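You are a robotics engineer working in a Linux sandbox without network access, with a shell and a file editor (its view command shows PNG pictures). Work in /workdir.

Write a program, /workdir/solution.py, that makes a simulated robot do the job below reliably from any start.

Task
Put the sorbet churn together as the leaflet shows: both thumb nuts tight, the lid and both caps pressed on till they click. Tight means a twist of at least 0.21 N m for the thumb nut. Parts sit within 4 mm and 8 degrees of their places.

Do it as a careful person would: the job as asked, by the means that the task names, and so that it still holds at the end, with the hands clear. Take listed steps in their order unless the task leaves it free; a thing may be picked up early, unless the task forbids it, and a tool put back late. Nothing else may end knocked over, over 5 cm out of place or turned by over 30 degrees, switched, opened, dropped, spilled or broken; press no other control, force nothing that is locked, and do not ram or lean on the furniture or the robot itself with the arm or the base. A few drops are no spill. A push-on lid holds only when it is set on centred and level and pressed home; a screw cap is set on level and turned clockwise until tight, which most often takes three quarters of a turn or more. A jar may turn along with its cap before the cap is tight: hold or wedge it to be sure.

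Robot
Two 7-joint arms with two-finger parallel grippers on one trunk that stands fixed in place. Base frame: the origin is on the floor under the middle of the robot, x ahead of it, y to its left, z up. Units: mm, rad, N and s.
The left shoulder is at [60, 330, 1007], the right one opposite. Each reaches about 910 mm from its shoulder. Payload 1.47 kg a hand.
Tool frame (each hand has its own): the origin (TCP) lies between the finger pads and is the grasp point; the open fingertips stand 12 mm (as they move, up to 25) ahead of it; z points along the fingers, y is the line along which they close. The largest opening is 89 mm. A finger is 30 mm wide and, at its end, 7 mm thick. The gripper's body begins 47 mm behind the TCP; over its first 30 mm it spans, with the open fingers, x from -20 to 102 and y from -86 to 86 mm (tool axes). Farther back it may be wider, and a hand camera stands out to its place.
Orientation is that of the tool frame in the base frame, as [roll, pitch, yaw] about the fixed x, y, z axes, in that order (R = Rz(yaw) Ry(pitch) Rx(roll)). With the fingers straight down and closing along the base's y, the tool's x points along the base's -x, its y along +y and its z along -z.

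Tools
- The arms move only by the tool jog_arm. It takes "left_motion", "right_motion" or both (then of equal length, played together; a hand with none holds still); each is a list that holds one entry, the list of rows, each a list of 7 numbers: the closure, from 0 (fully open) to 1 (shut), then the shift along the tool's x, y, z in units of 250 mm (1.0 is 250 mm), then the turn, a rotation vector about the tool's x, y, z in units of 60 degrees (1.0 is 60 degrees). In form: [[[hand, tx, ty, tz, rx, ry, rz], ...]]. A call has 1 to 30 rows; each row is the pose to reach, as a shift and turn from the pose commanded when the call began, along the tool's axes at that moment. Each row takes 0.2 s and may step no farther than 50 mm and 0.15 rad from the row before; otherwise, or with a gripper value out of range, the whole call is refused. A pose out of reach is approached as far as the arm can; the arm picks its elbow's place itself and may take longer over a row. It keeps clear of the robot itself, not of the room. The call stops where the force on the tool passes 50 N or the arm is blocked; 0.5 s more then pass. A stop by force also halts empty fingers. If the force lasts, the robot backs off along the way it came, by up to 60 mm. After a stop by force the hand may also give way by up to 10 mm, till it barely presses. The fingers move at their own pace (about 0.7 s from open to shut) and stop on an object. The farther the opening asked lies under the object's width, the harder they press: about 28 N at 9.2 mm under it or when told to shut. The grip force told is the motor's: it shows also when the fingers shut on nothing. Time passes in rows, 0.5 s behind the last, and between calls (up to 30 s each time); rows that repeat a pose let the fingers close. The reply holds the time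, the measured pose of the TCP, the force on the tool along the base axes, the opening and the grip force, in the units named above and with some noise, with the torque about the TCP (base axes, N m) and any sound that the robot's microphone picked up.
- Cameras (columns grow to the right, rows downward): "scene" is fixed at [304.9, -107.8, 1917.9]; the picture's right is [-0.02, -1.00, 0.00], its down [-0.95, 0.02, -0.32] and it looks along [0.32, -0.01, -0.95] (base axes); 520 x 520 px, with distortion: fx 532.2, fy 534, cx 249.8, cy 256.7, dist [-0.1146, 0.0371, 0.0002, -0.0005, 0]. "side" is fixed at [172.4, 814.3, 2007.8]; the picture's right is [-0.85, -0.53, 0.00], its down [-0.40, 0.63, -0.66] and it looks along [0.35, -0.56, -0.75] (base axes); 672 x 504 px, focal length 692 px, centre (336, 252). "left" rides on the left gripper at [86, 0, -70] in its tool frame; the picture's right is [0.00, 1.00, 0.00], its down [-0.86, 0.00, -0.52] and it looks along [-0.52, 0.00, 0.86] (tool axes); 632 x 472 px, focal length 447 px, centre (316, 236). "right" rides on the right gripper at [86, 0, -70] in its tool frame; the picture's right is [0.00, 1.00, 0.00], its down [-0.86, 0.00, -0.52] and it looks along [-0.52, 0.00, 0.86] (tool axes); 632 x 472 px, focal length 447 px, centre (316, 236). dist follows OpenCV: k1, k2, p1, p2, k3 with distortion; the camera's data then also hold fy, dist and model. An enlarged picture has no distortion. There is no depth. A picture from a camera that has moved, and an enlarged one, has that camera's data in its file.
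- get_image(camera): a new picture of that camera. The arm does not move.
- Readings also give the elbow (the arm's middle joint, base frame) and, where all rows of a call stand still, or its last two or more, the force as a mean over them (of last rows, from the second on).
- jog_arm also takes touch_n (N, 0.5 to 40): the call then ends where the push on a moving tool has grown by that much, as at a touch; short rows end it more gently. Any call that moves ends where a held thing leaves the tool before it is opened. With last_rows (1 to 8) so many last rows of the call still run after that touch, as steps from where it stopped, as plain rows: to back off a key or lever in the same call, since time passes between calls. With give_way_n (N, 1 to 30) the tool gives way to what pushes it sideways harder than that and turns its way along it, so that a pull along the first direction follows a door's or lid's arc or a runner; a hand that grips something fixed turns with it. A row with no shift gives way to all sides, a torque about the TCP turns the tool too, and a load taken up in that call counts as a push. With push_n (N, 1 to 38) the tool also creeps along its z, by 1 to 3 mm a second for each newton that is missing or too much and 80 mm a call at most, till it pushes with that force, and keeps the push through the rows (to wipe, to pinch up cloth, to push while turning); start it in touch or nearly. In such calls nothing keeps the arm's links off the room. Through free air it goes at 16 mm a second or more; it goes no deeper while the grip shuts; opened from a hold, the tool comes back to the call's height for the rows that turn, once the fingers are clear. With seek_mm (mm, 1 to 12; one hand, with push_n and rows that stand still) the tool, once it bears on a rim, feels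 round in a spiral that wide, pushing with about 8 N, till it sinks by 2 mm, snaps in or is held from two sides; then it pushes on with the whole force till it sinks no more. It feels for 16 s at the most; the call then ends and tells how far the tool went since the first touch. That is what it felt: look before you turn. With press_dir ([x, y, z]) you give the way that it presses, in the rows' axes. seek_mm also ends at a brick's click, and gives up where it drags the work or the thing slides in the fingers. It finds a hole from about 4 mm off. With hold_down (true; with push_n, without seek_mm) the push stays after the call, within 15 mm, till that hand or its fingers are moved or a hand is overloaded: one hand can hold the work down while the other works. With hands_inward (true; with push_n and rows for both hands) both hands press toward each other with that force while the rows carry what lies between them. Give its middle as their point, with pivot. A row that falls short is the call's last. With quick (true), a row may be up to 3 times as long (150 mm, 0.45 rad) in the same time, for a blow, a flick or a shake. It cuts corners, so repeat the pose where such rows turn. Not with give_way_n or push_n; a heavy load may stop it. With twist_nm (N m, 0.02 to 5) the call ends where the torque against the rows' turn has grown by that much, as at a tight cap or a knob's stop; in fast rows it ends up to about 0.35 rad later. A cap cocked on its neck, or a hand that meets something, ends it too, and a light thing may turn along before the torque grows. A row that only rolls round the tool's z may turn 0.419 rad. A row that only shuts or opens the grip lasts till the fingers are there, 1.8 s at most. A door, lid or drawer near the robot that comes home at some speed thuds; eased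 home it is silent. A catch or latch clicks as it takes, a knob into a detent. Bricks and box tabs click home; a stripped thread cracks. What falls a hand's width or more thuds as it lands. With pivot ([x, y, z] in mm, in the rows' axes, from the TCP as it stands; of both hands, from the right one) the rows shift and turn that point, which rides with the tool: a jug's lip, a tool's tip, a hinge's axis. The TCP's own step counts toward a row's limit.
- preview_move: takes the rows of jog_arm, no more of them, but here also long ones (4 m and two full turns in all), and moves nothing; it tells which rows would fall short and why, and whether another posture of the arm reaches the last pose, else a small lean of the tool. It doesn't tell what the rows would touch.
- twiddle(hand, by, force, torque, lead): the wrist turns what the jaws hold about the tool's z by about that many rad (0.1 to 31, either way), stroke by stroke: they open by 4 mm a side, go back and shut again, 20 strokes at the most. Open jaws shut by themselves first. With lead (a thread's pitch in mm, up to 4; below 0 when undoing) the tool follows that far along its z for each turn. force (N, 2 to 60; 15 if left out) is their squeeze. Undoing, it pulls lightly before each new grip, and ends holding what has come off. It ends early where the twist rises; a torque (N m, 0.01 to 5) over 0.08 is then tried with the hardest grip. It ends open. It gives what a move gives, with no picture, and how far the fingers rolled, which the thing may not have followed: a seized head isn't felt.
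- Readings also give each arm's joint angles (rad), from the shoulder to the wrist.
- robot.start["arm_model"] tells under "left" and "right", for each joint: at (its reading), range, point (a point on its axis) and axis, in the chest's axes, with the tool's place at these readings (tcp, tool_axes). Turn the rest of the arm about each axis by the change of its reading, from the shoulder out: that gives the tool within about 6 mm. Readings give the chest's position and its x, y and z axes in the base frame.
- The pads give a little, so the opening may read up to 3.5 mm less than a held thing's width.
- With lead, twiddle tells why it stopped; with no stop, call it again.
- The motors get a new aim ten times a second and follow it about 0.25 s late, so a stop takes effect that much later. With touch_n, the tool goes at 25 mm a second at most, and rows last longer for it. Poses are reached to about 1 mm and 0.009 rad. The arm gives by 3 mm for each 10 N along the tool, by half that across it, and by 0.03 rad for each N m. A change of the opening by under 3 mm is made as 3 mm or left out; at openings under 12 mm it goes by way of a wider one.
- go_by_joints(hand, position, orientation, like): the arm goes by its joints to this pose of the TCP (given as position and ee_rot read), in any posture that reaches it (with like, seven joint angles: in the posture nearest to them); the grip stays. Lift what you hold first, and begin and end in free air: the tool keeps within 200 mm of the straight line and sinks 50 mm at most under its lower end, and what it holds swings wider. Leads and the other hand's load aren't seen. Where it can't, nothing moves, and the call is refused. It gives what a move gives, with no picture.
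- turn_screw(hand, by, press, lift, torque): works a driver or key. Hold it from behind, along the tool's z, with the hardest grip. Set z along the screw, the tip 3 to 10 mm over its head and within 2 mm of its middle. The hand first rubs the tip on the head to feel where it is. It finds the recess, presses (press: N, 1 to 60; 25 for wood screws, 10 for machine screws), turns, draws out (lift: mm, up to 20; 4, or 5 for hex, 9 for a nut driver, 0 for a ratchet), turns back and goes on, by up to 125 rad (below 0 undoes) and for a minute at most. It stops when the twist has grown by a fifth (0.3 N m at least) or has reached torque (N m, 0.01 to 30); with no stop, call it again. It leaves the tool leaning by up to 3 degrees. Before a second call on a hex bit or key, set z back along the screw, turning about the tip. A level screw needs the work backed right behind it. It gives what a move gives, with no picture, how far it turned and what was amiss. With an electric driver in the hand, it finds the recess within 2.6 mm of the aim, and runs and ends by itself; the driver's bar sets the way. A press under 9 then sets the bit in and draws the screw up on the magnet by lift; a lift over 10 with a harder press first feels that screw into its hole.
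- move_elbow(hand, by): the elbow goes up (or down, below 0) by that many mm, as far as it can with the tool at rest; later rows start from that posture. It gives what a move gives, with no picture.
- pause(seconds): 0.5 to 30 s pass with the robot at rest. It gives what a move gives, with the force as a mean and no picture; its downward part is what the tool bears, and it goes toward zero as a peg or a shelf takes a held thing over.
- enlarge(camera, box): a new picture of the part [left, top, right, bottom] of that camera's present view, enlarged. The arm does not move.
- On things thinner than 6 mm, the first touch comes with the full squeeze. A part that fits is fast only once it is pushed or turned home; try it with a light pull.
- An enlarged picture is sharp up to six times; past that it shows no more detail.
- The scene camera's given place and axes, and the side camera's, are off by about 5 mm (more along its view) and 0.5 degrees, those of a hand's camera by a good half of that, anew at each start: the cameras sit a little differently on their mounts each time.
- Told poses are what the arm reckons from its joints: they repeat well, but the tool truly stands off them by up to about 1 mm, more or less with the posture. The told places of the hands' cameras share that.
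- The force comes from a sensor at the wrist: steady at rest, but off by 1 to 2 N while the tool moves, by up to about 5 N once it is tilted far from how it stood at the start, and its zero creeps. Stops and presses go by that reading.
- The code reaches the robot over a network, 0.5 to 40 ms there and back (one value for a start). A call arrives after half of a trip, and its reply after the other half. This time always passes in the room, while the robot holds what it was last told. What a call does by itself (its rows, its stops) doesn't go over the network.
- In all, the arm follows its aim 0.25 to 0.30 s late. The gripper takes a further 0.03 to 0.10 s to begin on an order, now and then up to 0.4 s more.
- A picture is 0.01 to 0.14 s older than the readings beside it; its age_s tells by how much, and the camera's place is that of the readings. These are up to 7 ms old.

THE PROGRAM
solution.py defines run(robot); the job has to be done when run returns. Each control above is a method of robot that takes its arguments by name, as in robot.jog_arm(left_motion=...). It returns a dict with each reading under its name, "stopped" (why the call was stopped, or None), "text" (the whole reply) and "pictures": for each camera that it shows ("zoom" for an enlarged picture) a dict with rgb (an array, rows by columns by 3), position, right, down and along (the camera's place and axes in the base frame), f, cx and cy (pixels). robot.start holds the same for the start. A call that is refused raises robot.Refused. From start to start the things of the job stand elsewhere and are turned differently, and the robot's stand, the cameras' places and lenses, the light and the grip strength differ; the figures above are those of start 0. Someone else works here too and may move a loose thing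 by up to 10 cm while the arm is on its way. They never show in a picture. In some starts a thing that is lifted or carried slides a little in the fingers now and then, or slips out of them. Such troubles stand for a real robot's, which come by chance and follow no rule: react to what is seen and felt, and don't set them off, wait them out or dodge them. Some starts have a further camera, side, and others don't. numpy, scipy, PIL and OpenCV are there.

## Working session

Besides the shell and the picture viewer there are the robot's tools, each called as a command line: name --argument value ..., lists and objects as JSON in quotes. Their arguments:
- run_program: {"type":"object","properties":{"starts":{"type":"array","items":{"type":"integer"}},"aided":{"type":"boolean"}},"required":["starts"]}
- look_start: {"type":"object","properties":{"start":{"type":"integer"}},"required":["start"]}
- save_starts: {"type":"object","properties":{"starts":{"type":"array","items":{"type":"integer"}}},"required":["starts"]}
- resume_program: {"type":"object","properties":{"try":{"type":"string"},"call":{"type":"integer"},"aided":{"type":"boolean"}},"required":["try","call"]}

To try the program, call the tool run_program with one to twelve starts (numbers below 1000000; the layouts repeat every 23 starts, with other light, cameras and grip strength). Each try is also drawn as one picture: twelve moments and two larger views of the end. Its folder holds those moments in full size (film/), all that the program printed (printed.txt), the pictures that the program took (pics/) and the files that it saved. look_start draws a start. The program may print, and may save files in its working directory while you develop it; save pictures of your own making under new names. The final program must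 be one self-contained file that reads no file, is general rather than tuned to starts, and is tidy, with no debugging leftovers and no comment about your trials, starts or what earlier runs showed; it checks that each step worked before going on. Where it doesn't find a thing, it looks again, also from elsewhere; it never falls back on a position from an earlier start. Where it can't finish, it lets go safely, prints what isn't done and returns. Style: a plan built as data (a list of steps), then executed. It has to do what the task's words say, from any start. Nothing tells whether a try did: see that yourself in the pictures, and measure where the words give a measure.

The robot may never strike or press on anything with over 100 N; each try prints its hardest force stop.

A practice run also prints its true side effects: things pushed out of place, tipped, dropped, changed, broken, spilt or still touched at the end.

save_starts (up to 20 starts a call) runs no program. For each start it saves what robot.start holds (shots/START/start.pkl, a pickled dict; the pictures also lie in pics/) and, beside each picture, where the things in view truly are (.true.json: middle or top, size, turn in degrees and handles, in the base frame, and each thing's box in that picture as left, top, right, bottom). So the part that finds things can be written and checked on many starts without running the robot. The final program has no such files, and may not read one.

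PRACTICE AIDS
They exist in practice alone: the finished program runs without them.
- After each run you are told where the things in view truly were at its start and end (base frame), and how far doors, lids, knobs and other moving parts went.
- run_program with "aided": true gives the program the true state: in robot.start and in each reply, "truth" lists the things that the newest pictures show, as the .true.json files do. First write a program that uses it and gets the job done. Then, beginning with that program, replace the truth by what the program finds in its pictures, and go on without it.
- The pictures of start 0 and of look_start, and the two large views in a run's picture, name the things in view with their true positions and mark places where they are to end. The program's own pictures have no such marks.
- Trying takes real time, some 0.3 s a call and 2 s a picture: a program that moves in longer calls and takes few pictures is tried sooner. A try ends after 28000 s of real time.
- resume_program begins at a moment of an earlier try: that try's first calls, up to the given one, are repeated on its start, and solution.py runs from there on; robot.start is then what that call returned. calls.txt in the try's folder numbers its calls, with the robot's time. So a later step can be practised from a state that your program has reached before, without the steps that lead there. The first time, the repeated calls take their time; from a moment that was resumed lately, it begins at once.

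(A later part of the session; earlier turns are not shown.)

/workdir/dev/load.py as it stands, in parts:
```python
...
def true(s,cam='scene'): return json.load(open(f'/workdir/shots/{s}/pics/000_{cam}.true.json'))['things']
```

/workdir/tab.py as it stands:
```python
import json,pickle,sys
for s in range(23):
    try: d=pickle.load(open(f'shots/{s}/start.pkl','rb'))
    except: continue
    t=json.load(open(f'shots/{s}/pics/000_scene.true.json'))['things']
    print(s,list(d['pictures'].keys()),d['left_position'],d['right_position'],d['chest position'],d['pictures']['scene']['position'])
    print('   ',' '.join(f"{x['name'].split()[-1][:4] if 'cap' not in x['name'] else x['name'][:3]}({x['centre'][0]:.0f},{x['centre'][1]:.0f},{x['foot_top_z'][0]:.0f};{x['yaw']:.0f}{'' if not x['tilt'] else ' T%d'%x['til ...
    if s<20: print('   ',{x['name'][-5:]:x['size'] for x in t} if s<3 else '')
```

```bash
cd /workdir/dev; cat p1_geometry.py p2_parts.py
```

```text
"""Puts the sorbet churn together as its leaflet shows.

The parts are found by fitting their outlines to the pictures. Each one is
looked at again before it is gripped, in the grip, and once it is in place.
Units: mm, N and degrees; a pose is a 4 x 4 matrix in the base frame.
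"""
import itertools
import math
from dataclasses import dataclass, field

import cv2
import numpy as np
from scipy.spatial.transform import Rotation

UP = np.array([0.0, 0.0, 1.0])


# ---------------------------------------------------------------- geometry

def vec(*values):
    return np.array(values, float)


def unit(v):
    return v / np.maximum(np.linalg.norm(v, axis=-1, keepdims=True), 1e-9)


def wrap(angle, period=360.0):
    return (angle + period / 2) % period - period / 2


def toward(angle):
    return vec(math.cos(math.radians(angle)), math.sin(math.radians(angle)), 0)


def bearing(v):
    return math.degrees(math.atan2(v[1], v[0]))


def spin(rotvec):
    return cv2.Rodrigues(np.radians(np.asarray(rotvec, float)))[0]


def turn_of(rotation):
    return Rotation.from_matrix(rotation).as_rotvec(degrees=True)


def frame(position=(0, 0, 0), rotation=None):
    pose = np.eye(4)
    pose[:3, 3] = position
    if rotation is not None:
        pose[:3, :3] = rotation
    return pose


def upright(x, y, z, yaw=0.0):
    return frame((x, y, z), spin((0, 0, yaw)))


def shifted(pose, shift):
    return frame(pose[:3, 3] + shift, pose[:3, :3])


def nudged(pose, six):
    """The pose shifted and turned about its own origin, along the base's axes."""
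    return frame(pose[:3, 3] + six[:3], spin(six[3:]) @ pose[:3, :3])


def inverse(pose):
    return frame(-pose[:3, :3].T @ pose[:3, 3], pose[:3, :3].T)


def apply(pose, points):
    return np.asarray(points, float) @ pose[:3, :3].T + pose[:3, 3]


def yaw_of(pose):
    return bearing(pose[:3, 0])


def lean_of(pose):
    return math.degrees(math.acos(np.clip(pose[2, 2], -1, 1)))


def apart(a, b):
    """The level distance between two poses."""
    return math.hypot(a[0, 3] - b[0, 3], a[1, 3] - b[1, 3])


@dataclass
class Solid:
    """A box, or a cylinder along its z, by its half sizes round a pose."""
    pose: np.ndarray
    half: np.ndarray
    round: bool = False
    bore: float = 0.0

    def placed(self, pose):
        return Solid(pose @ self.pose, self.half, self.round, self.bore)

    def distance(self, points):
        local = np.abs((points - self.pose[:3, 3]) @ self.pose[:3, :3])
        if self.round:
            radius = np.hypot(local[..., 0], local[..., 1])
            wall = np.maximum(radius - self.half[0], self.bore - radius if self.bore else -np.inf)
            out = np.stack([wall, local[..., 2] - self.half[2]], -1)
        else:
            out = local - self.half
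        return np.linalg.norm(np.maximum(out, 0), axis=-1) + np.minimum(out.max(-1), 0)

    def hides(self, points, eye, grow=-0.25):
        """Which of the points lie behind this solid, seen from the eye."""
        start = (eye - self.pose[:3, 3]) @ self.pose[:3, :3]
        ray = (points - eye) @ self.pose[:3, :3]
        ray[np.abs(ray) < 1e-9] = 1e-9
        half = self.half + grow
        low, high = (-half - start) / ray, (half - start) / ray
        enter, leave = np.minimum(low, high), np.maximum(low, high)
        if self.round:
            a = (ray[:, :2] ** 2).sum(1)
            b = ray[:, :2] @ start[:2]
            root = np.sqrt(np.maximum(b * b - a * (start[:2] @ start[:2] - half[0] ** 2), 0))
            enter[:, :2], leave[:, :2] = ((-b - root) / a)[:, None], ((-b + root) / a)[:, None]
        enter, leave = np.maximum(enter.max(1), 0), np.minimum(leave.min(1), 1)
        hidden = enter < leave
        if self.bore:
            ends = [np.linalg.norm(start[:2] + t[:, None] * ray[:, :2], axis=1) for t in (enter, leave)]
            hidden &= np.maximum(*ends) > self.bore - grow
        return hidden


def block(x, y, z, yaw=0.0):
    """A box by its spans, turned about the origin."""
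    spans = np.sort(np.array([x, y, z], float), axis=1)
    return Solid(upright(0, 0, 0, yaw) @ frame(spans.mean(1)), (spans[:, 1] - spans[:, 0]) / 2)


def drum(radius, low, high, x=0.0):
    return Solid(frame((x, 0, (low + high) / 2)), vec(radius, radius, (high - low) / 2), True)


class Shape:
    """A thing's edges as points with tangents, and the solids that make it up.

    A rounded edge is kept as its centre line and radius, so that its outline
    can be worked out for any view.
    """

    def __init__(self, spacing):
        self.spacing = spacing
        self.edges = np.zeros((0, 11))
        self.solids = []

    def _add(self, points, tangents, radius=0.0, outward=(0, 0, 0), least=-1.0):
        rows = np.zeros((len(points), 11))
        rows[:, :3], rows[:, 3:6], rows[:, 6:9], rows[:, 10] = points, tangents, outward, least
        for signed in {radius, -radius}:
            rows[:, 9] = signed
            self.edges = np.vstack([self.edges, rows])

    def line(self, a, b, radius=0.0, outward=None, count=None):
        a, b = vec(*a), vec(*b)
        count = count or max(3, round(np.linalg.norm(b - a) / self.spacing))
        points = a + np.outer((np.arange(count) + 0.5) / count, b - a)
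        if outward is None:
            self._add(points, unit(b - a), radius)
        else:
            self._add(points, unit(b - a), radius, unit(vec(*outward)), 0.69)

    def circle(self, radius, z, x=0.0, arc=(0, 360), fillet=0.0):
        sweep = math.radians(arc[1] - arc[0])
        count = max(round(sweep * 3.9), round(radius * sweep / self.spacing))
        angle = math.radians(arc[0]) + sweep * (np.arange(count) + 0.5) / count
        radial = np.column_stack([np.cos(angle), np.sin(angle), 0 * angle])
        centres = vec(x, 0, z - fillet) + (radius - fillet) * radial
        self._add(centres, np.cross(UP, radial), fillet, unit(radial + UP), 0.69 if fillet else -1.0)

    def rectangle(self, x, y, z, yaw=0.0, inset=0.8):
        corners = apply(upright(0, 0, z, yaw), [(x[0], y[0], 0), (x[1], y[0], 0),
                                                (x[1], y[1], 0), (x[0], y[1], 0)])
        for a, b in zip(corners, np.roll(corners, 1, axis=0)):
            self.line(a + inset * unit(b - a), b - inset * unit(b - a))

    def cylinder(self, radius, low, high, x=0.0, top=True, foot=False):
        self.solids.append(drum(radius, low, high, x))
        self.line((x, 0, low + 1), (x, 0, high - 1.5), radius)
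        if top:
            self.circle(radius, high, x)
        if foot:
            self.circle(radius, low, x)

    def outline(self, pose, eye):
        """Edge points and tangents in the base frame, and which of them can show."""
        rotation = pose[:3, :3].T
        centres, tangents = apply(pose, self.edges[:, :3]), self.edges[:, 3:6] @ rotation
        radius = self.edges[:, 9:10]
        across = np.cross(tangents, centres - eye)
        side = unit(across)
        lean = np.clip(radius / (np.linalg.norm(across, axis=1, keepdims=True) + 1e-6), -1, 1)
        side = side * np.sqrt(1 - lean ** 2) + lean * np.cross(tangents, side)
        facing = (side * np.sign(radius) * (self.edges[:, 6:9] @ rotation)).sum(1)
        return centres + radius * side, tangents, facing >= self.edges[:, 10]

    def placed(self, pose):
        return [solid.placed(pose) for solid in self.solids]

    def moved(self, pose):
        shape = Shape(self.spacing)
        shape.solids, shape.edges = self.placed(pose), self.edges.copy()
        for i in (0, 3, 6):
            shape.edges[:, i:i + 3] = self.edges[:, i:i + 3] @ pose[:3, :3].T
        shape.edges[:, :3] += pose[:3, 3]
        return shape


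# ------------------------------------------------------------------- parts
# Every part's origin is the middle of its foot; the crank's is under its hub.

POST = 88.0          # from the tub's axis to a post's
SLOT = 55.3          # from the tub's axis to the middle of a slot
CRANK_THROW = 52.0
TRAY_FLOOR = 4.0
TABLE = 740.0
LEAFLET_LEAN = frame((0, 0, 2), spin((0, -60, 0)))


def tub_shape():
    shape = Shape(3.0)
    shape.cylinder(75, 0, 84)
    shape.solids[0].bore = 41.1
    shape.circle(41.1, 84)
    for yaw in (45, 135, 225, 315):
        shape.rectangle((SLOT - 7.9, SLOT + 7.9), (-23, 23), 84, yaw)
    for x in (POST, -POST):
        shape.cylinder(10.9, 5, 131.5, x)
        shape.cylinder(4, 131.5, 156, x, top=False)
        shape.circle(3.1, 156, x)
    return shape


def canister_shape():
    shape = Shape(2.5)
    shape.cylinder(40, 0, 100)
    shape.circle(37, 100)
    return shape


def pack_shape():
    shape = Shape(2.5)
    fillet = 3.6
    a, b, top = 22 - fillet, 7 - fillet, 92 - fillet
    shape.solids.append(block((-21, 21), (-6, 6), (1, 91)))
    for i in (1, -1):
        for z, up in ((top, 1), (fillet, -1)):
            shape.line((-a, i * b, z), (a, i * b, z), fillet, (0, i, up))
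            shape.line((i * a, -b, z), (i * a, b, z), fillet, (i, 0, up), count=6)
        for j in (1, -1):
            shape.line((i * a, j * b, fillet), (i * a, j * b, top), fillet, (i, j, 0))
    return shape


def paddle_shape():
    shape = Shape(2.0)
    shape.circle(35.5, 3)
    shape.circle(29.2, 3)
    shape.solids += [Solid(frame((0, 0, 1.5)), vec(35.5, 35.5, 1.5), True, 29.2),
                     block((-35, 35), (-2, 2), (71, 78)), block((-35, 35), (-2, 2), (36, 43)),
                     block((-4.5, 4.5), (-4.5, 4.5), (128.5, 143))]
    shape.cylinder(6.25, 0, 128.5)
    shape.rectangle((-34.8, 34.8), (-2, 2), 78)
    shape.rectangle((-4.5, 4.5), (-4.5, 4.5), 143)
    for i in (1, -1):
        shape.solids.append(block((i * 28, i * 34.8), (-2, 2), (0, 78)))
        for j in (1, -1):
            shape.line((i * 34.8, j * 2, 3), (i * 34.8, j * 2, 78))
            shape.line((i * 4.5, j * 4.5, 129), (i * 4.5, j * 4.5, 143))
    shape.cylinder(3, 143, 153, top=False)
    shape.circle(2.1, 153)
    return shape


def lid_shape():
    shape = Shape(2.0)
    shape.cylinder(43, 6.5, 9.5)
    shape.cylinder(14, 9.5, 22)
    shape.circle(7, 22)
    shape.solids.append(drum(36.5, 0, 6.5))
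    return shape


def bar_shape():
    shape = Shape(3.0)
    shape.solids += [block((-POST, POST), (-15, 15), (0, 12)), drum(15, 0, 12, POST), drum(15, 0, 12, -POST)]
    for side in (1, -1):
        for z in (0, 12):
            shape.line((-POST, 15 * side, z), (POST, 15 * side, z))
            shape.circle(15, z, POST * side, (-90 * side, 180 - 90 * side))
        shape.circle(4.7, 12, POST * side)
    shape.circle(7, 12)
    return shape


def nut_shape():
    shape = Shape(1.5)
    shape.cylinder(13.8, 3, 15, foot=True)
    shape.circle(4.35, 15)
    shape.solids.append(drum(9, 0, 3))
    return shape


def crank_shape():
    shape = Shape(1.5)
    shape.cylinder(13, 0, 15)
    shape.circle(13, 0, arc=(90, 270))
    shape.rectangle((-4.9, 4.9), (-4.9, 4.9), 15)
    shape.solids += [block((0, 26), (-11.5, 11.5), (0, 9.5)), block((26, CRANK_THROW), (-10, 10), (0, 9.5)),
                     drum(10, 0, 9.5, CRANK_THROW)]
    for z in (0, 9.5):
        shape.circle(10, z, CRANK_THROW, (-90, 90))
        for side in (1, -1):
            shape.line((9, 12.45 * side, z), (CRANK_THROW, 10 * side, z))
    shape.cylinder(4.9, 9.5, 56, CRANK_THROW, top=False)
    shape.circle(3.9, 56, CRANK_THROW)
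    return shape


def grip_shape():
    shape = Shape(1.5)
    shape.cylinder(11, 0, 36, foot=True)
    shape.circle(5.35, 36)
    return shape


def cap_shape(radius):
    shape = Shape(1.2)
    shape.solids += [drum(radius, 0, 11.5), drum(radius - 3, 11.5, 14.7)]
    shape.line((0, 0, 1), (0, 0, 11), radius)
    shape.circle(radius, 15, fillet=3.8)
    shape.circle(radius, 0)
    return shape


def tray_shape():
    shape = Shape(7.0)
    shape.rectangle((-149, 149), (-119, 119), 11, inset=14)
    for side in (1, -1):
        shape.solids += [block((side * 143, side * 150), (-120, 120), (0, 11)),
                         block((-150, 150), (side * 113, side * 120), (0, 11))]
    return shape


def leaflet_shape():
    shape = Shape(12.0)
    shape.rectangle((0, 297), (-210, 210), 0)
    shape.solids.append(block((0, 297), (-210, 210), (-4, 0)))
    return shape.moved(LEAFLET_LEAN)


@dataclass
class Grip:
    """Where the jaws take a part: round the upright line through `at`, closing along one
    of `lines` (yaws in the part; any if None), the fingertips at one of the heights `tips`."""
    width: float
    top: float
    tips: tuple
    at: tuple = (0, 0)
    lines: tuple = None
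    rolls: tuple = (0,)
    cost: float = 0.0


@dataclass
class Kind:
    name: str
    shape: Shape
    colour: str          # a key of View.shows, to be seen at the spots
    spots: list
    period: float        # the turn after which it looks the same; 0 if it is round
    grips: list = ()
    count: int = 1
    step: float = 3.0    # of the grid on which it is sought

    @property
    def top(self):
        return max(solid.pose[2, 3] + solid.half[2] for solid in self.shape.solids)


def ring_of(radius, z, count=6):
    return [toward(360 * i / count) * radius + z * UP for i in range(count)]


TUB = Kind("tub", tub_shape(), "yellow", ring_of(69, 84, 8), 180, step=5.0,
           grips=[Grip(35, 84, (56,), tuple(58 * toward(yaw)[:2]), (yaw,))
                  for yaw in range(0, 360, 15) if abs(wrap(yaw, 180)) > 40])
CANISTER = Kind("canister", canister_shape(), "grey", ring_of(25, 100), 0, [Grip(80, 100, (80,))], step=4.0)
PACK = Kind("freezer pack", pack_shape(), "blue", [(x, 0, 92) for x in (-15, 0, 15)], 180,
            [Grip(44, 92, (76, 80), lines=(0,))], count=4)
PADDLE = Kind("paddle", paddle_shape(), "pale", ring_of(32.3, 3) + [(0, 0, 153)], 180, [Grip(12.5, 128, (106,))])
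LID = Kind("lid", lid_shape(), "teal", ring_of(32, 9.5), 0, [Grip(28, 22, (11,))], step=4.0)
BAR = Kind("cross bar", bar_shape(), "red", [(x, 0, 12) for x in (-70, -45, -20, 20, 45, 70)], 180,
           [Grip(30, 12, (1.5,), (x, 0), (90,), (0, 3.5, -3.5, 7, -7), abs(x) / 6) for x in (0, 30, -30, 55, -55)])
NUT = Kind("thumb nut", nut_shape(), "black", ring_of(9.5, 15), 0, [Grip(27.5, 15, (2.5, 5, 8.5))], count=2)
CRANK = Kind("crank", crank_shape(), "black", ring_of(9.5, 15) + [(x, 0, 9.5) for x in (22, 30, 38)], 360,
             [Grip(26, 15, (1.5, 5, 8.5), lines=(90,)), Grip(75, 9.5, (1.5,), (24.5, 0), (0,), cost=40),
              Grip(10, 55, (22,), (CRANK_THROW, 0), cost=60)])
HUB_CAP = Kind("red hub cap", cap_shape(13), "red", ring_of(7, 15), 0, [Grip(26, 12, (1.5, 4))])
HANDLE = Kind("wooden grip", grip_shape(), "brown", ring_of(8.2, 36), 0, [Grip(22, 36, (16,))])
GRIP_CAP = Kind("green grip cap", cap_shape(10.5), "green", ring_of(5.5, 15), 0, [Grip(21, 12, (1.5, 4))])
TRAY = Kind("tray", tray_shape(), "any", [(0, 0, TRAY_FLOOR)], 180, count=2, step=7.0)
LEAFLET = Kind("leaflet", leaflet_shape(), "pale",
               apply(LEAFLET_LEAN, [(x, y, 0) for x in (15, 90, 170) for y in (-190, -70, 70, 190)]), 360, step=9.0)
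PARTS = (TUB, LID, BAR, PACK, CANISTER, PADDLE, CRANK, NUT, HUB_CAP, HANDLE, GRIP_CAP)
```

```bash
cd /workdir/dev; cat p3_view.py load.py base0.py o2.py
```

```text
# ---------------------------------------------------------------- pictures

HUES = {"yellow": (32, 62, 0.5), "red": (-20, 15, 0.42), "green": (80, 150, 0.36), "teal": (155, 197, 0.33),
        "blue": (190, 235, 0.3), "brown": (14, 44, 0.36)}      # from, to, least saturation


class View:
    """A picture with its camera. `mount` corrects the camera's told pose."""

    def __init__(self, picture, mount=None, blockers=()):
        axes = np.column_stack([picture["right"], picture["down"], picture["along"]])
        self.told = frame(picture["position"], Rotation.from_matrix(axes).as_matrix())
        self.pose = self.told if mount is None else self.told @ mount
        self.focal = vec(picture["f"], picture.get("fy", picture["f"]))
        self.centre = vec(picture["cx"], picture["cy"]) - 0.5
        self.dist = picture.get("dist")
        self.blockers = list(blockers)
        self.rgb = cv2.GaussianBlur(np.asarray(picture["rgb"], np.float32) / 255, (0, 0), 0.8)
        self.size = vec(self.rgb.shape[1], self.rgb.shape[0])
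        root = np.sqrt(self.rgb + 0.02)
        self.tones = np.dstack([root.mean(2), 1.1 * (root[..., 0] - root[..., 1]),
                                0.8 * (root[..., 2] - root[..., :2].mean(2))]) * 100
        grain = np.median(np.linalg.norm(self.tones[:, 2:] - self.tones[:, :-2], axis=2)) / 2
        self.faint = max(0.45, 1.6 * float(grain))
        self.maps = {}

    @property
    def eye(self):
        return self.pose[:3, 3]

    def project(self, points, pose=None):
        pose = self.pose if pose is None else pose
        local = (points - pose[:3, 3]) @ pose[:3, :3]
        flat = local[..., :2] / np.maximum(local[..., 2:], 1.0)
        if self.dist is not None:
            k1, k2, p1, p2, k3 = self.dist
            x, y = flat[..., 0], flat[..., 1]
            r2 = np.minimum(x * x + y * y, 1.0)
            gain = 1 + r2 * (k1 + r2 * (k2 + r2 * k3))
            flat = np.stack([x * gain + 2 * p1 * x * y + p2 * (r2 + 2 * x * x),
                             y * gain + p1 * (r2 + 2 * y * y) + 2 * p2 * x * y], -1)
        return self.centre + self.focal * flat

    def scale(self, point):
        """Pixels to the millimetre at that point."""
        return self.focal[0] / max((point - self.eye) @ self.pose[:3, 2], 1.0)

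    def inside(self, pixels, margin=2):
        return ((pixels > margin) & (pixels < self.size - 1 - margin)).all(-1)

    def sample(self, image, pixels):
        pixels = pixels.astype(np.float32)
        return cv2.remap(image, pixels[..., 0], pixels[..., 1], cv2.INTER_LINEAR,
                         borderMode=cv2.BORDER_REPLICATE)

    def shows(self, colour, points):
        """Whether the picture has that colour at each of the points."""
        if colour not in self.maps:
            hue, saturation, value = cv2.split(cv2.cvtColor(self.rgb, cv2.COLOR_RGB2HSV))
            usual = np.percentile(value, 65)
            if colour in HUES:
                low, high, least = HUES[colour]
                mask = ((hue - low) % 360 < high - low) & (saturation > least) & (value > 0.08)
            else:
                mask = {"black": (value < 0.62 * usual) & ((saturation < 0.4) | (value < 0.12)),
                        "pale": (value > 0.7 * usual) & (saturation < 0.45),
                        "grey": (saturation < 0.45) | (value < 0.15), "any": value >= 0}[colour]
            self.maps[colour] = mask
        pixels = self.project(points)
        column, row = np.moveaxis(np.clip(pixels + 0.5, 0, self.size - 1).astype(int), -1, 0)
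        return self.maps[colour][row, column] & self.inside(pixels)

    def edge_map(self, slack):
        """For eight directions, how clear an edge lies within `slack` pixels of each pixel."""
        if slack not in self.maps:
            dx, dy = (cv2.Sobel(self.tones, cv2.CV_32F, *order, scale=1 / 8) for order in ((1, 0), (0, 1)))
            cos, sin = (dx * dx - dy * dy).sum(2), 2 * (dx * dy).sum(2)
            power = np.hypot(cos, sin) + 1e-9
            clarity = np.clip((np.sqrt(power) - self.faint) / (3 * self.faint), 0, 1)
            disc = cv2.getStructuringElement(cv2.MORPH_ELLIPSE, (2 * slack + 1, 2 * slack + 1))
            layers = []
            for angle in np.arange(8) * math.pi / 4:
                along = np.clip((cos * math.cos(angle) + sin * math.sin(angle)) / power, 0, 1)
                layer = cv2.dilate((clarity * along ** 2).astype(np.float32), disc)
                layers.append(cv2.blur(layer, (slack | 1, slack | 1)))
            self.maps[slack] = np.stack(layers)
        return self.maps[slack]

    def clear(self, points, others=(), own=()):
        """Which of the points are in the picture with nothing in front of them."""
        shown = self.inside(self.project(points))
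        for solids, grow in ((own, -0.25), (others, 0.3), (self.blockers, 0.8)):
            for solid in solids:
                shown &= ~solid.hides(points, self.eye, grow)
        return shown

    def trace(self, shape, pose, others=()):
        """The edge points that show: their numbers, pixels and normals."""
        points, tangents, valid = shape.outline(pose, self.eye)
        pixels = self.project(points)
        along = self.project(points + 0.5 * tangents) - pixels
        steep = np.linalg.norm(along, axis=1) < 0.15 * self.scale(pose[:3, 3])
        index = np.flatnonzero(valid & ~steep & self.clear(points, others, shape.placed(pose)))
        return index, pixels[index], unit(along[index])[:, ::-1] * (1, -1)

    def edges_near(self, pixels, normals, reach):
        """For each pixel, the offset along its normal to the likeliest edge, and its strength."""
        steps = np.arange(-math.ceil(reach) - 2, math.ceil(reach) + 2.1, 0.5)
        line = pixels[:, None] + steps[None, :, None] * normals[:, None]
        aside = 1.5 * normals[:, None, ::-1] * (1, -1)
        profile = sum(self.sample(self.tones, line + k * aside) for k in (-1, 0, 1)) / 3
        slope, steps = np.linalg.norm(profile[:, 4:] - profile[:, :-4], axis=2) / 2, steps[2:-2]
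        before, here, after, steps = slope[:, :-2], slope[:, 1:-1], slope[:, 2:], steps[1:-1]
        peak = (here >= before) & (here > after) & (here > self.faint)
        merit = peak * np.sqrt(here) * np.exp(-0.5 * (steps / (0.7 * reach)) ** 2)
        pick = np.arange(len(pixels)), merit.argmax(1)
        bend = np.minimum(before[pick] - 2 * here[pick] + after[pick], -1e-6)
        offset = steps[pick[1]] + 0.25 * np.clip((before[pick] - after[pick]) / bend, -2, 2)
        return offset, here[pick] * peak[pick]


@dataclass
class Sight:
    """A shape that should show in a view. `place` gives its pose for the unknowns,
    `camera` the camera's where that is unknown too."""
    view: View
    shape: Shape
    place: object
    others: list = field(default_factory=list)
    camera: object = None
    weight: float = 1.0

    def pixels(self, x, index):
        camera = self.view.pose if self.camera is None else self.camera(x)
        points = self.shape.outline(self.place(x), camera[:3, 3])[0]
        return self.view.project(points[index], camera)


def adjust(sights, spread, reaches):
    """Finds the unknowns, each 0 +- spread, that lay the shapes' edges on the pictures' edges.

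    `reaches` are the distances (mm) over which edges are sought, round by round.
    """
    spread = np.asarray(spread, float)
    x = np.zeros(len(spread))
    for reach_mm in reaches:
        matches = []
        for sight in sights:
            view, pose = sight.view, sight.place(x)
            if sight.camera is not None:
                view.pose = sight.camera(x)
            index, pixels, normals = view.trace(sight.shape, pose, sight.others)
            if len(index) < 4:
                continue
            reach = float(np.clip(reach_mm * view.scale(pose[:3, 3]), 1.5, 40))
            offset, strength = view.edges_near(pixels, normals, reach)
            slopes = np.column_stack([((sight.pixels(x + 0.02 * e, index) - pixels) * normals).sum(1)
                                      for e in np.eye(len(x))]) / 0.02
            trust = sight.weight * np.minimum(strength / (4 * view.faint), 1.0)
            matches.append((slopes, offset, trust, np.full(len(index), reach)))
        if not matches:
            break
        slopes, offset, trust, reach = (np.concatenate(column) for column in zip(*matches))
        step = np.zeros(len(x))
        for share in (1.0, 0.5, 0.3, 0.2, 0.15):
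            miss = (offset - slopes @ step) / np.maximum(share * reach, 0.6)
            weighted = slopes.T * trust / (1 + miss ** 2) ** 2
            step = np.linalg.solve(weighted @ slopes + np.diag(spread ** -2.0),
                                   weighted @ offset - x / spread ** 2)
        x = x + step
    return x


def agreement(view, shape, pose, others=()):
    """The share of the shape's visible edge points that lie on an edge, and their number."""
    index, pixels, normals = view.trace(shape, pose, others)
    if len(index) < 12:
        return 0.0, len(index)
    slack = max(1.0, 0.35 * view.scale(pose[:3, 3]))
    offset, strength = view.edges_near(pixels, normals, 2 * slack)
    return float(np.mean((np.abs(offset) < slack) * np.minimum(strength / (2 * view.faint), 1))), len(index)


def likely_poses(view, kind, turns, centres, step, others=()):
    """Poses out of all turns at all centres, the likeliest first and no two at one place."""
    slack = max(1, round(0.6 * step * view.scale(centres.mean(0) + kind.top * UP / 2)))
    layers, found = view.edge_map(slack), []
    for turn in turns:
        coloured = view.shows(kind.colour, centres[:, None] + apply(turn, kind.spots)).mean(1)
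        kept = centres[coloured > 0.45]
        cells = np.floor((kept[:, :2] - centres[0, :2]) / (0.2 * (view.eye[2] - centres[0, 2]))) @ (1, 1000)
        for cell in np.unique(cells):
            group = kept[cells == cell]
            middle = shifted(turn, group.mean(0))
            points, tangents, valid = kind.shape.outline(middle, view.eye)
            for solid in kind.shape.placed(middle):
                valid &= ~solid.hides(points, view.eye)
            if np.ptp(group[:, :2], axis=0).max() < 30:
                valid &= view.clear(points, others)
            index = np.flatnonzero(valid)
            if len(index) < 12:
                continue
            index = index[::len(index) // 110 + 1]
            along = view.project(points[index] + tangents[index]) - view.project(points[index])
            layer = np.round(np.arctan2(-along[:, 0], along[:, 1]) * 8 / math.pi).astype(int) % 8
            pixels = view.project((group - group.mean(0))[:, None] + points[index])
            column, row = np.moveaxis(np.clip(pixels + 0.5, 0, view.size - 1).astype(int), -1, 0)
            score = np.where(view.inside(pixels), layers[layer, row, column], 0.3).mean(1)
            found += [(score[i], shifted(turn, group[i])) for i in np.argsort(-score)[:40]]
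    poses = []
    for _, pose in sorted(found, key=lambda entry: -entry[0]):
        if all(apart(pose, other) > 2.5 * step or np.abs(pose[:3, :3] - other[:3, :3]).max() > 0.5
               for other in poses):
            poses.append(pose)
            yield pose


def refine(view, kind, pose, others=(), spread=(5, 5, 0.5, 0.05, 0.05, 8), reaches=(4, 3, 2, 1.2, 0.8)):
    """The pose that fits the picture best, and how well it does (0 to 1)."""
    pose = nudged(pose, adjust([Sight(view, kind.shape, lambda x: nudged(pose, x), others)], spread, reaches))
    return pose, likeness(view, kind, pose, others)


def likeness(view, kind, pose, others=()):
    share, count = agreement(view, kind.shape, pose, others)
    spots = apply(pose, kind.spots)
    shown = view.clear(spots + 0.5 * pose[:3, 2], others, kind.shape.placed(pose))
    if count < 0.12 * len(kind.shape.edges) or not shown.any():
        return 0.0
    return share * min(1.0, 0.2 + float(view.shows(kind.colour, spots[shown]).mean()))


def grid(x, y, z, step):
    xs, ys = np.meshgrid(np.arange(x[0], x[1] + 0.01, step), np.arange(y[0], y[1] + 0.01, step))
    return np.column_stack([xs.ravel(), ys.ravel(), np.full(xs.size, float(z))])


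def all_turns(kind):
    if not kind.period:
        return [frame()]
    arm = np.linalg.norm(kind.shape.edges[:, :2], axis=1).mean()
    count = math.ceil(kind.period / min(math.degrees(1.4 * kind.step / arm), 20))
    return [upright(0, 0, 0, kind.period * i / count) for i in range(count)]

import pickle,sys,json,time,glob
for f in sorted(glob.glob('/workdir/dev/p[0-9]_*.py')): exec(compile(open(f).read(),f,'exec'))
from PIL import Image
np.set_printoptions(precision=2,suppress=True,linewidth=170)
def overlay(view,items,k=1):
    im=cv2.resize((np.clip(view.rgb,0,1)*255).astype(np.uint8),None,fx=k,fy=k,interpolation=cv2.INTER_CUBIC)
    for shape,pose,*o in items:
        i,px,n=view.trace(shape,pose,*o)
        for p in px: cv2.circle(im,tuple(int(round(v)) for v in ((p+.5)*k-.5)*16),int(16*.8),(255,0,255),-1,cv2.LINE_AA,4)
    return im
def sheet(ims,out,cols=3,scale=1):
    h=max(i.shape[0] for i in ims);w=max(i.shape[1] for i in ims);rows=-(-len(ims)//cols)
    M=np.zeros((h*rows,w*cols,3),np.uint8)
    for k,i in enumerate(ims): M[k//cols*h:k//cols*h+i.shape[0],k%cols*w:k%cols*w+i.shape[1]]=i
    if scale!=1: M=cv2.resize(M,None,fx=scale,fy=scale,interpolation=cv2.INTER_AREA)
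    Image.fromarray(M).save(out)
def start(s): return pickle.load(open(f'/workdir/shots/{s}/start.pkl','rb'))
def true(s,cam='scene'): return json.load(open(f'/workdir/shots/{s}/pics/000_{cam}.true.json'))['things']
import math, time, pickle
import numpy as np
import cv2
from scipy.spatial.transform import Rotation as Rot
np.set_printoptions(precision=2, suppress=True, linewidth=160)
A=np.array
def orient(h,t=0.0,roll=0.0):
    h=math.radians(h);t=math.radians(t)
    u=A([math.cos(h),math.sin(h),0]);up=A([0,0,1.])
    z=math.sin(t)*u-math.cos(t)*up; x=math.cos(t)*u+math.sin(t)*up
    R=np.column_stack([x,np.cross(z,x),z])
    return R@Rot.from_rotvec([math.radians(roll),0,0]).as_matrix()
class Arm:
    def __init__(s,robot,name):
        s.robot=robot;s.name=name;s.take(robot.start);s.closure=0.0 if s.width>87 else 1.0
    def take(s,r):
        n=s.name
        if n+'_position' in r:
            s.p=A(r[n+'_position'],float);s.R=Rot.from_euler('xyz',r[n+'_ee_rot']).as_matrix()
            s.width=r[n+'_width'];s.f=A(r[n+'_ft_force']);s.q=A(r[n+'_joint angles']);s.tq=A(r[n+'_ft_torque']);s.gf=r[n+'_grasp_force']
        s.r=r
        return r
    def rows(s,p,R,step=45,ang=0.14,n=None):
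        d=s.R.T@(A(p,float)-s.p); w=Rot.from_matrix(s.R.T@R).as_rotvec()
        n=n or max(1,math.ceil(np.linalg.norm(d)/step),math.ceil(np.linalg.norm(w)/ang))
        return [[s.closure,*(d*k/n/250),*(w*k/n/(math.pi/3))] for k in range(1,n+1)]
    def jog(s,rows,**kw):
        rows=[[float(v) for v in r] for r in rows]
        return s.take(s.robot.jog_arm(**{s.name+'_motion':[rows]},**kw))
    def move(s,p,R=None,step=45,hold=0,**kw):
        R=s.R if R is None else R
        rows=s.rows(p,R,step); rows+= [rows[-1]]*hold
        r=s.jog(rows[:30],**kw)
        if len(rows)>30 and not r['stopped']: return s.move(p,R,step,hold,**kw)
        print(s.name,'move',A(p,float),'err',s.p-p,'rot',np.degrees(Rot.from_matrix(s.R@R.T).as_rotvec()),'f',s.f,'w',s.width,'t',r['time_s'],r['stopped'],extra(r))
        return r
    def grip(s,w):
        s.closure=float(np.clip(1-w/89,0,1)); r=s.jog([[s.closure,0,0,0,0,0,0]])
        print(s.name,'grip',w,'->',s.width,s.gf,'f',s.f,extra(r)); return r
    def look(s):
        return s.robot.get_image(camera=s.name)
def extra(r):
    return ' | '.join(l for l in r['text'].split('\n') if not l.startswith(('left_','right_','time_s','chest')))
def truth(r,name):
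    return [t for t in r.get('truth',[]) if t['name']==name]
def proj(c,P):
    d=A(P,float)-c['position']; z=d@c['along']
    x=d@c['right']/z;y=d@c['down']/z
    if 'dist' in c:
        k1,k2,p1,p2,k3=c['dist'];r2=x*x+y*y;g=1+k1*r2+k2*r2*r2+k3*r2**3
        x,y=x*g+2*p1*x*y+p2*(r2+2*x*x),y*g+p1*(r2+2*y*y)+2*p2*x*y
    return A([c['cx']+c['f']*x,c['cy']+c.get('fy',c['f'])*y]).T,z
def campose(a):
    R=a.R; al=R@A([-.5186,0,.855]);
    return dict(position=a.p+R@A([86,0,-70.]),right=R[:,1],down=R@A([-.855,0,-.5186]),along=al,f=447.4,cx=316,cy=236)
def zoom(robot,name,c,P,rad):
    u,z=proj(c,P);r=rad*c['f']/z;k=1.34 if name in('left','right','side') else 1
    W,H={'scene':(520,520),'side':(672,504)}.get(name,(632,472))
    b=[max(0,int(u[0]-r*k)),max(0,int(u[1]-r)),min(W,int(u[0]+r*k)),min(H,int(u[1]+r))]
    return robot.enlarge(camera=name,box=b)
def view(a,P,h,t,d):
    R=orient(h,t); al=R@A([-.5186,0,.855])
    a.move(A(P,float)-d*al-R@A([86,0,-70.]),R)
def home(a):
    y=330 if a.name=='left' else -330
    a.move([480,y,1050],orient(180));a.move([480,y,1050],orient(90));a.move([500,y,1050],orient(0,20))
def extra(r):
    return ' | '.join(l for l in r['text'].split('\n') if not l.startswith(('left_','right_','time_s','chest','left joints','right joints')))
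def home(a):
    y=330 if a.name=='left' else -330
    s=(1 if a.name=='left' else -1)*np.sign(a.q[6])
    a.move([480,y,1050],orient(180));a.move([480,y,1050],orient(90*s));a.move([500,y,1050],orient(0,20))
REC=[]
def rec(a,r,tag):
    c=list(r['pictures'].values())[0]
    REC.append(dict(tag=tag,hand=a.name,p=a.p.copy(),R=a.R.copy(),w=a.width,pic=c,q=a.q.copy()))
exec(open('/workdir/dev/load.py').read())
NAMES={'tub':'churn tub','canister':'steel canister','paddle':'churn paddle','lid':'canister lid','tray':'baking tray'}
ims=[]
for s in map(int,sys.argv[1:]):
    v=View(start(s)['pictures']['scene']);T=true(s);others=[];items=[];out=[]
    for kind in (LEAFLET,TRAY)+PARTS:
        t0=time.time()
        turns=all_turns(kind); area=((520,920),(-650,550))
        if kind is LEAFLET: area=((800,1100),(-300,600));turns=[t for t in turns if abs(yaw_of(t))<40]
        res=[]
        for p in itertools.islice(likely_poses(v,kind,turns,grid(*area,TABLE+(0 if kind in(LEAFLET,TRAY,TUB) else 4),kind.step),kind.step),8+4*kind.count):
            res.append(refine(v,kind,p,others,reaches=(1.5*kind.step,kind.step,2,1)))
        res.sort(key=lambda r:-r[1]);got=[]
        for p,q in res:
            if all(apart(p,g)>(200 if kind in(TRAY,LEAFLET) else 20) for g,_ in got): got.append((p,q))
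        tt=[t for t in T if t['name']==NAMES.get(kind.name,kind.name)]
        txt=kind.name[-5:]+':'
        for p,q in got[:kind.count]:
            c=apply(p,(24.5,0,0)) if kind is CRANK else p[:3,3]
            e=min([math.hypot(c[0]-t['centre'][0],c[1]-t['centre'][1]) for t in tt],default=-1)
            txt+=f'{q:.2f}'+(f'!{e:.0f} ' if e>22 and kind is not TRAY else ' ');others+=kind.shape.placed(p) if kind is not TRAY else [];items.append((kind.shape,p))
        txt+=f'({got[kind.count][1]:.2f})' if len(got)>kind.count else ''
        out.append(txt+(f'[{time.time()-t0:.0f}s]' if time.time()-t0>1.5 else ''))
    print(s,' '.join(out)); ims.append(overlay(v,items,2))
sheet(ims[:2],'/tmp/a.png',2,.9)
```

View /workdir/start0/pics/000_side.png

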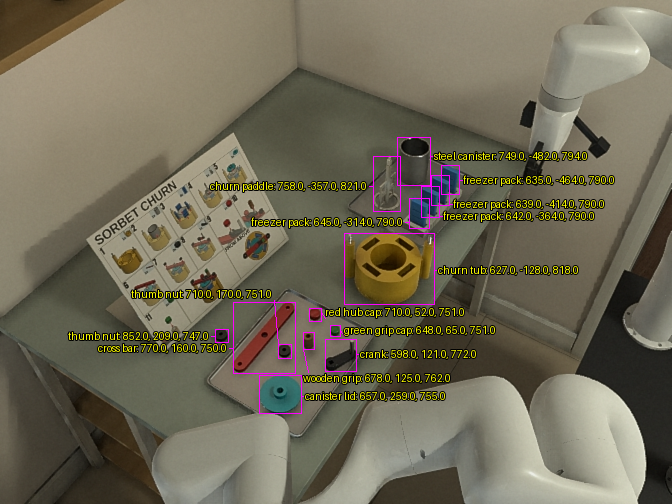

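```bash
cd /workdir; ls runs/002_start0 runs/002_start0/pics runs/003_start4/pics | head -80; python3 tab.py | head -30; python3 -c "
import json;d=json.load(open('shots/0/pics/000_scene.true.json'))
for k,v in d.items():
    if k!='things': print(k,v)
for t in d['things']: print(t)"
```

```text
runs/002_start0:
calls.txt
film
film.png
pics
printed.txt
solution.py

runs/002_start0/pics:
000_left.json
000_left.png
000_right.json
000_right.png
000_scene.json
000_scene.png
000_side.json
000_side.png
001_zoom.json
001_zoom.png
002_zoom.json
002_zoom.png
003_zoom.json
003_zoom.png
004_zoom.json
004_zoom.png
005_zoom.json
005_zoom.png
006_zoom.json
006_zoom.png
007_zoom.json
007_zoom.png
008_zoom.json
008_zoom.png
009_zoom.json
009_zoom.png
010_zoom.json
010_zoom.png
011_zoom.json
011_zoom.png

runs/003_start4/pics:
000_left.json
000_left.png
000_right.json
000_right.png
000_scene.json
000_scene.png
000_side.json
000_side.png
096_left.json
096_left.png
098_left.json
098_left.png
102_right.json
102_right.png
104_right.json
104_right.png
105_scene.json
105_scene.png
106_side.json
106_side.png
0 ['scene', 'right', 'left', 'side'] [486.2, 620.7, 1021.8] [382.7, -259.4, 1120.5] [0.1, 0.1, 1007.0] [ 304.9 -107.8 1917.9]
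    tub(627,-128,740;-148) cani(749,-482,744;-94) pack(645,-314,744;-4) pack(642,-364,744;-4) pack(639,-414,744;-4) pack(635,-464,744;-4) padd(758,-357,744;-94) bar(770,160,744;-90) cran(598,121,744;-115) grip(678,125,744;126) lid(657,259,744;63) nut(710,170,744;-90) nut(852,209,740;-135) red(710,52,744;-90) gre(648,65,744;-90)
    {'n tub': [198.0, 150.0, 156.0], 'ister': [80.0, 80.0, 100.0], ' pack': [44.0, 14.0, 92.0], 'addle': [71.0, 71.0, 153.0], 's bar': [206.0, 30.0, 12.0], 'crank': [75.0, 26.0, 56.0], ' grip': [22.0, 22.0, 36.0], 'r lid': [86.0, 86.0, 22.0], 'b nut': [28.0, 28.0, 15.0], 'b cap': [26.0, 26.0, 15.0], 'p cap': [21.0, 21.0, 15.0]}
1 ['scene', 'right', 'left', 'side'] [458.1, 274.7, 1020.4] [369.3, -129.2, 1119.1] [-0.1, -0.1, 1006.9] [ 410.9   70.3 1799.4]
    tub(758,32,740;82) cani(724,-325,744;-88) pack(604,-169,744;2) pack(606,-219,744;2) pack(607,-269,744;2) pack(609,-319,744;2) padd(720,-200,744;-88) bar(770,310,744;-90) cran(596,296,744;-90) grip(643,252,744;-110) lid(660,393,744;88) nut(824,253,740;-38) nut(699,284,744;-47) red(710,202,744;-90) gre(648,215,744;-90) tray(688,320,740;-90)
    {'n tub': [198.0, 150.0, 156.0], 'ister': [80.0, 80.0, 100.0], ' pack': [44.0, 14.0, 92.0], 'addle': [71.0, 71.0, 153.0], 's bar': [206.0, 30.0, 12.0], 'crank': [75.0, 26.0, 56.0], ' grip': [22.0, 22.0, 36.0], 'r lid': [86.0, 86.0, 22.0], 'b nut': [28.0, 28.0, 15.0], 'b cap': [26.0, 26.0, 15.0], 'p cap': [21.0, 21.0, 15.0], ' tray': [300.0, 240.0, 12.0]}
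2 ['scene', 'right', 'left', 'side'] [433.2, 161.8, 1054.5] [263.9, -541.7, 1018.9] [0.0, -0.1, 1007.0] [ 526.3 -467.1 1892.1]
    tub(648,-65,740;-179) cani(730,-415,744;-89) pack(613,-257,744;1) pack(613,-307,744;1) pack(614,-357,744;1) pack(615,-406,744;1) padd(728,-290,744;-89) bar(770,210,744;-90) cran(600,250,744;-94) grip(671,238,744;102) lid(680,310,744;-90) nut(585,343,744;-147) nut(854,263,740;-23) red(710,102,744;-90) gre(648,115,744;-90) tray(688,220,740;-90)
    {'n tub': [198.0, 150.0, 156.0], 'ister': [80.0, 80.0, 100.0], ' pack': [44.0, 14.0, 92.0], 'addle': [71.0, 71.0, 153.0], 's bar': [206.0, 30.0, 12.0], 'crank': [75.0, 26.0, 56.0], ' grip': [22.0, 22.0, 36.0], 'r lid': [86.0, 86.0, 22.0], 'b nut': [28.0, 28.0, 15.0], 'b cap': [26.0, 26.0, 15.0], 'p cap': [21.0, 21.0, 15.0], ' tray': [300.0, 240.0, 12.0]}
3 ['scene', 'right', 'left', 'side'] [428.5, 174.3, 1052.3] [374.2, -114.4, 1124.9] [0.1, 0.1, 1007.0] [ 233.   277.9 2166.5]
    tub(669,61,740;-178) cani(720,-347,744;-84) pack(590,-200,744;6) pack(595,-249,744;6) pack(600,-299,744;6) pack(605,-349,744;6) padd(708,-223,744;-84) bar(770,310,744;-90) cran(593,426,744;99) grip(677,266,744;28) lid(680,410,744;-90) nut(852,292,740;82) nut(611,279,744;70) red(710,202,744;-90) gre(648,215,744;-90) tray(688,320,740;-90)
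    
4 ['scene', 'right', 'left', 'side'] [347.8, 608.7, 1101.1] [354.0, -167.6, 1109.1] [-0.0, 0.0, 1006.8] [ 300.7  276.5 1918.7]
    tub(758,13,740;177) cani(714,-353,744;-97) pack(620,-179,744;-7) pack(614,-229,744;-7) pack(608,-278,744;-7) pack(601,-328,744;-7) padd(730,-229,744;-97) bar(770,303,744;-86) cran(597,276,744;-86) grip(645,270,744;-173) lid(641,405,744;133) nut(858,260,740;80) nut(706,243,744;-72) red(717,191,744;-86) gre(654,199,744;-86)
    
5 ['scene', 'right', 'left', 'side'] [350.3, 606.2, 1121.0] [442.6, -134.6, 1049.8] [0.2, -0.1, 1007.1] [ 373.9  244.6 1963.1]
    tub(678,-17,740;-71) cani(786,-382,744;-78) pack(639,-250,744;12) pack(650,-299,744;12) pack(660,-348,744;12) pack(671,-397,744;12) padd(759,-260,744;-78) bar(770,260,744;-90) cran(595,349,744;117) grip(751,392,744;106) lid(680,360,744;-90) nut(684,248,744;165) nut(846,249,740;-85) red(710,152,744;-90) gre(648,165,744;-90) tray(724,-334,740;-78)
    
6 ['scene', 'right', 'left', 'side'] [359.0, 596.8, 1098.7] [270.6, -535.1, 1047.1] [-0.2, -0.1, 1007.1] [ 396.5 -217.2 2014.7]
    tub(644,-13,740;27) cani(813,-380,744;-65) pack(641,-285,744;25) pack(662,-330,744;25) pack(683,-375,744;25) pack(705,-420,744;25) padd(760,-267,744;-65) bar(770,260,744;-90) cran(596,246,744;-90) grip(820,297,740;-80) lid(660,362,744;-94) nut(770,398,744;-60) nut(698,235,744;135) red(710,152,744;-90) gre(648,165,744;-90)
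    
7 ['scene', 'right', 'left', 'side'] [438.1, 148.5, 1046.1] [258.6, -545.9, 1113.3] [-0.3, -0.0, 1007.0] [ 258.7 -223.2 1905.8]
    tub(679,-69,740;9) cani(750,-437,744;-79) pack(607,-301,744;11) pack(616,-350,744;11) pack(625,-400,744;11) pack(635,-449,744;11) padd(726,-314,744;-79) bar(770,210,744;-90) cran(609,221,744;89) grip(819,294,740;-119) lid(680,310,744;-90) nut(589,297,744;-90) nut(715,177,744;1) red(710,102,744;-90) gre(648,115,744;-90) tray(688,220,740;-90)
    
8 ['scene', 'right', 'left', 'side'] [437.7, 681.7, 995.8] [275.4, -530.1, 1118.2] [-0.1, -0.2, 1006.7] [ 250.5 -137.7 2024.3]
    tub(702,-26,740;-171) cani(725,-400,744;-100) pack(638,-223,744;-10) pack(630,-272,744;-10) pack(622,-322,744;-10) pack(614,-371,744;-10) padd(746,-277,744;-100) bar(770,260,744;-90) cran(596,246,744;-90) grip(848,211,740;104) lid(672,298,744;-177) nut(842,265,740;-73) nut(636,389,744;52) red(710,152,744;-90) gre(648,165,744;-90)
    
9 ['scene', 'right', 'left', 'side'] [522.9, 93.1, 1036.5] [300.8, -650.1, 1030.3] [-0.1, 0.1, 1007.0] [ 393.8 -314.8 1910.3]
    tub(717,-195,740;-176) cani(789,-516,744;-71) pack(627,-403,744;19) pack(644,-450,744;19) pack(660,-498,744;19) pack(677,-545,744;19) padd(747,-398,744;-71) bar(792,118,744;-87) cran(609,127,744;-100) grip(620,237,744;-115) lid(696,213,744;-87) nut(733,75,744;-66) nut(777,254,744;-42) red(738,7,744;-87) gre(676,16,744;-87) tray(709,123,740;-87)
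    
time_s 0.0
{'name': 'churn tub', 'centre': [627.0, -128.0, 818.0], 'size': [198.0, 150.0, 156.0], 'yaw': -148.0, 'tilt': 0, 'foot_top_z': [740.0, 896.0], 'box': [218, 233, 288, 324]}
{'name': 'steel canister', 'centre': [749.0, -482.0, 794.0], 'size': [80.0, 80.0, 100.0], 'yaw': -94.0, 'tilt': 0, 'foot_top_z': [744.0, 844.0], 'box': [384, 204, 429, 252]}
{'name': 'freezer pack', 'centre': [645.0, -314.0, 790.0], 'size': [44.0, 14.0, 92.0], 'yaw': -4.0, 'tilt': 0, 'foot_top_z': [744.0, 836.0], 'box': [330, 258, 343, 288]}
{'name': 'freezer pack', 'centre': [642.0, -364.0, 790.0], 'size': [44.0, 14.0, 92.0], 'yaw': -4.0, 'tilt': 0, 'foot_top_z': [744.0, 836.0], 'box': [352, 259, 365, 289]}
{'name': 'freezer pack', 'centre': [639.0, -414.0, 790.0], 'size': [44.0, 14.0, 92.0], 'yaw': -4.0, 'tilt': 0, 'foot_top_z': [744.0, 836.0], 'box': [374, 261, 389, 289]}
{'name': 'freezer pack', 'centre': [635.0, -464.0, 790.0], 'size': [44.0, 14.0, 92.0], 'yaw': -4.0, 'tilt': 0, 'foot_top_z': [744.0, 836.0], 'box': [396, 262, 411, 291]}
{'name': 'churn paddle', 'centre': [758.0, -357.0, 821.0], 'size': [71.0, 71.0, 153.0], 'yaw': -94.0, 'tilt': 0, 'foot_top_z': [744.0, 897.0], 'box': [333, 206, 369, 248]}
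{'name': 'cross bar', 'centre': [770.0, 160.0, 750.0], 'size': [206.0, 30.0, 12.0], 'yaw': -90.0, 'tilt': 0, 'foot_top_z': [744.0, 756.0], 'box': [86, 224, 174, 238]}
{'name': 'crank', 'centre': [598.0, 121.0, 772.0], 'size': [75.0, 26.0, 56.0], 'yaw': -115.0, 'tilt': 0, 'foot_top_z': [744.0, 800.0], 'box': [126, 290, 158, 312]}
{'name': 'wooden grip', 'centre': [678.0, 125.0, 762.0], 'size': [22.0, 22.0, 36.0], 'yaw': 126.0, 'tilt': 0, 'foot_top_z': [744.0, 780.0], 'box': [135, 259, 147, 273]}
{'name': 'canister lid', 'centre': [657.0, 259.0, 755.0], 'size': [86.0, 86.0, 22.0], 'yaw': 63.0, 'tilt': 0, 'foot_top_z': [744.0, 766.0], 'box': [66, 259, 103, 296]}
{'name': 'thumb nut', 'centre': [710.0, 170.0, 751.0], 'size': [28.0, 28.0, 15.0], 'yaw': -90.0, 'tilt': 0, 'foot_top_z': [744.0, 759.0], 'box': [118, 248, 130, 261]}
{'name': 'thumb nut', 'centre': [852.0, 209.0, 747.0], 'size': [28.0, 28.0, 15.0], 'yaw': -135.0, 'tilt': 0, 'foot_top_z': [740.0, 755.0], 'box': [106, 193, 118, 206]}
{'name': 'red hub cap', 'centre': [710.0, 52.0, 751.0], 'size': [26.0, 26.0, 15.0], 'yaw': -90.0, 'tilt': 0, 'foot_top_z': [744.0, 759.0], 'box': [168, 248, 181, 260]}
{'name': 'green grip cap', 'centre': [648.0, 65.0, 751.0], 'size': [21.0, 21.0, 15.0], 'yaw': -90.0, 'tilt': 0, 'foot_top_z': [744.0, 759.0], 'box': [163, 274, 173, 285]}Exception ignored on flushing sys.stdout:
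BrokenPipeError: [Errno 32] Broken pipe
```

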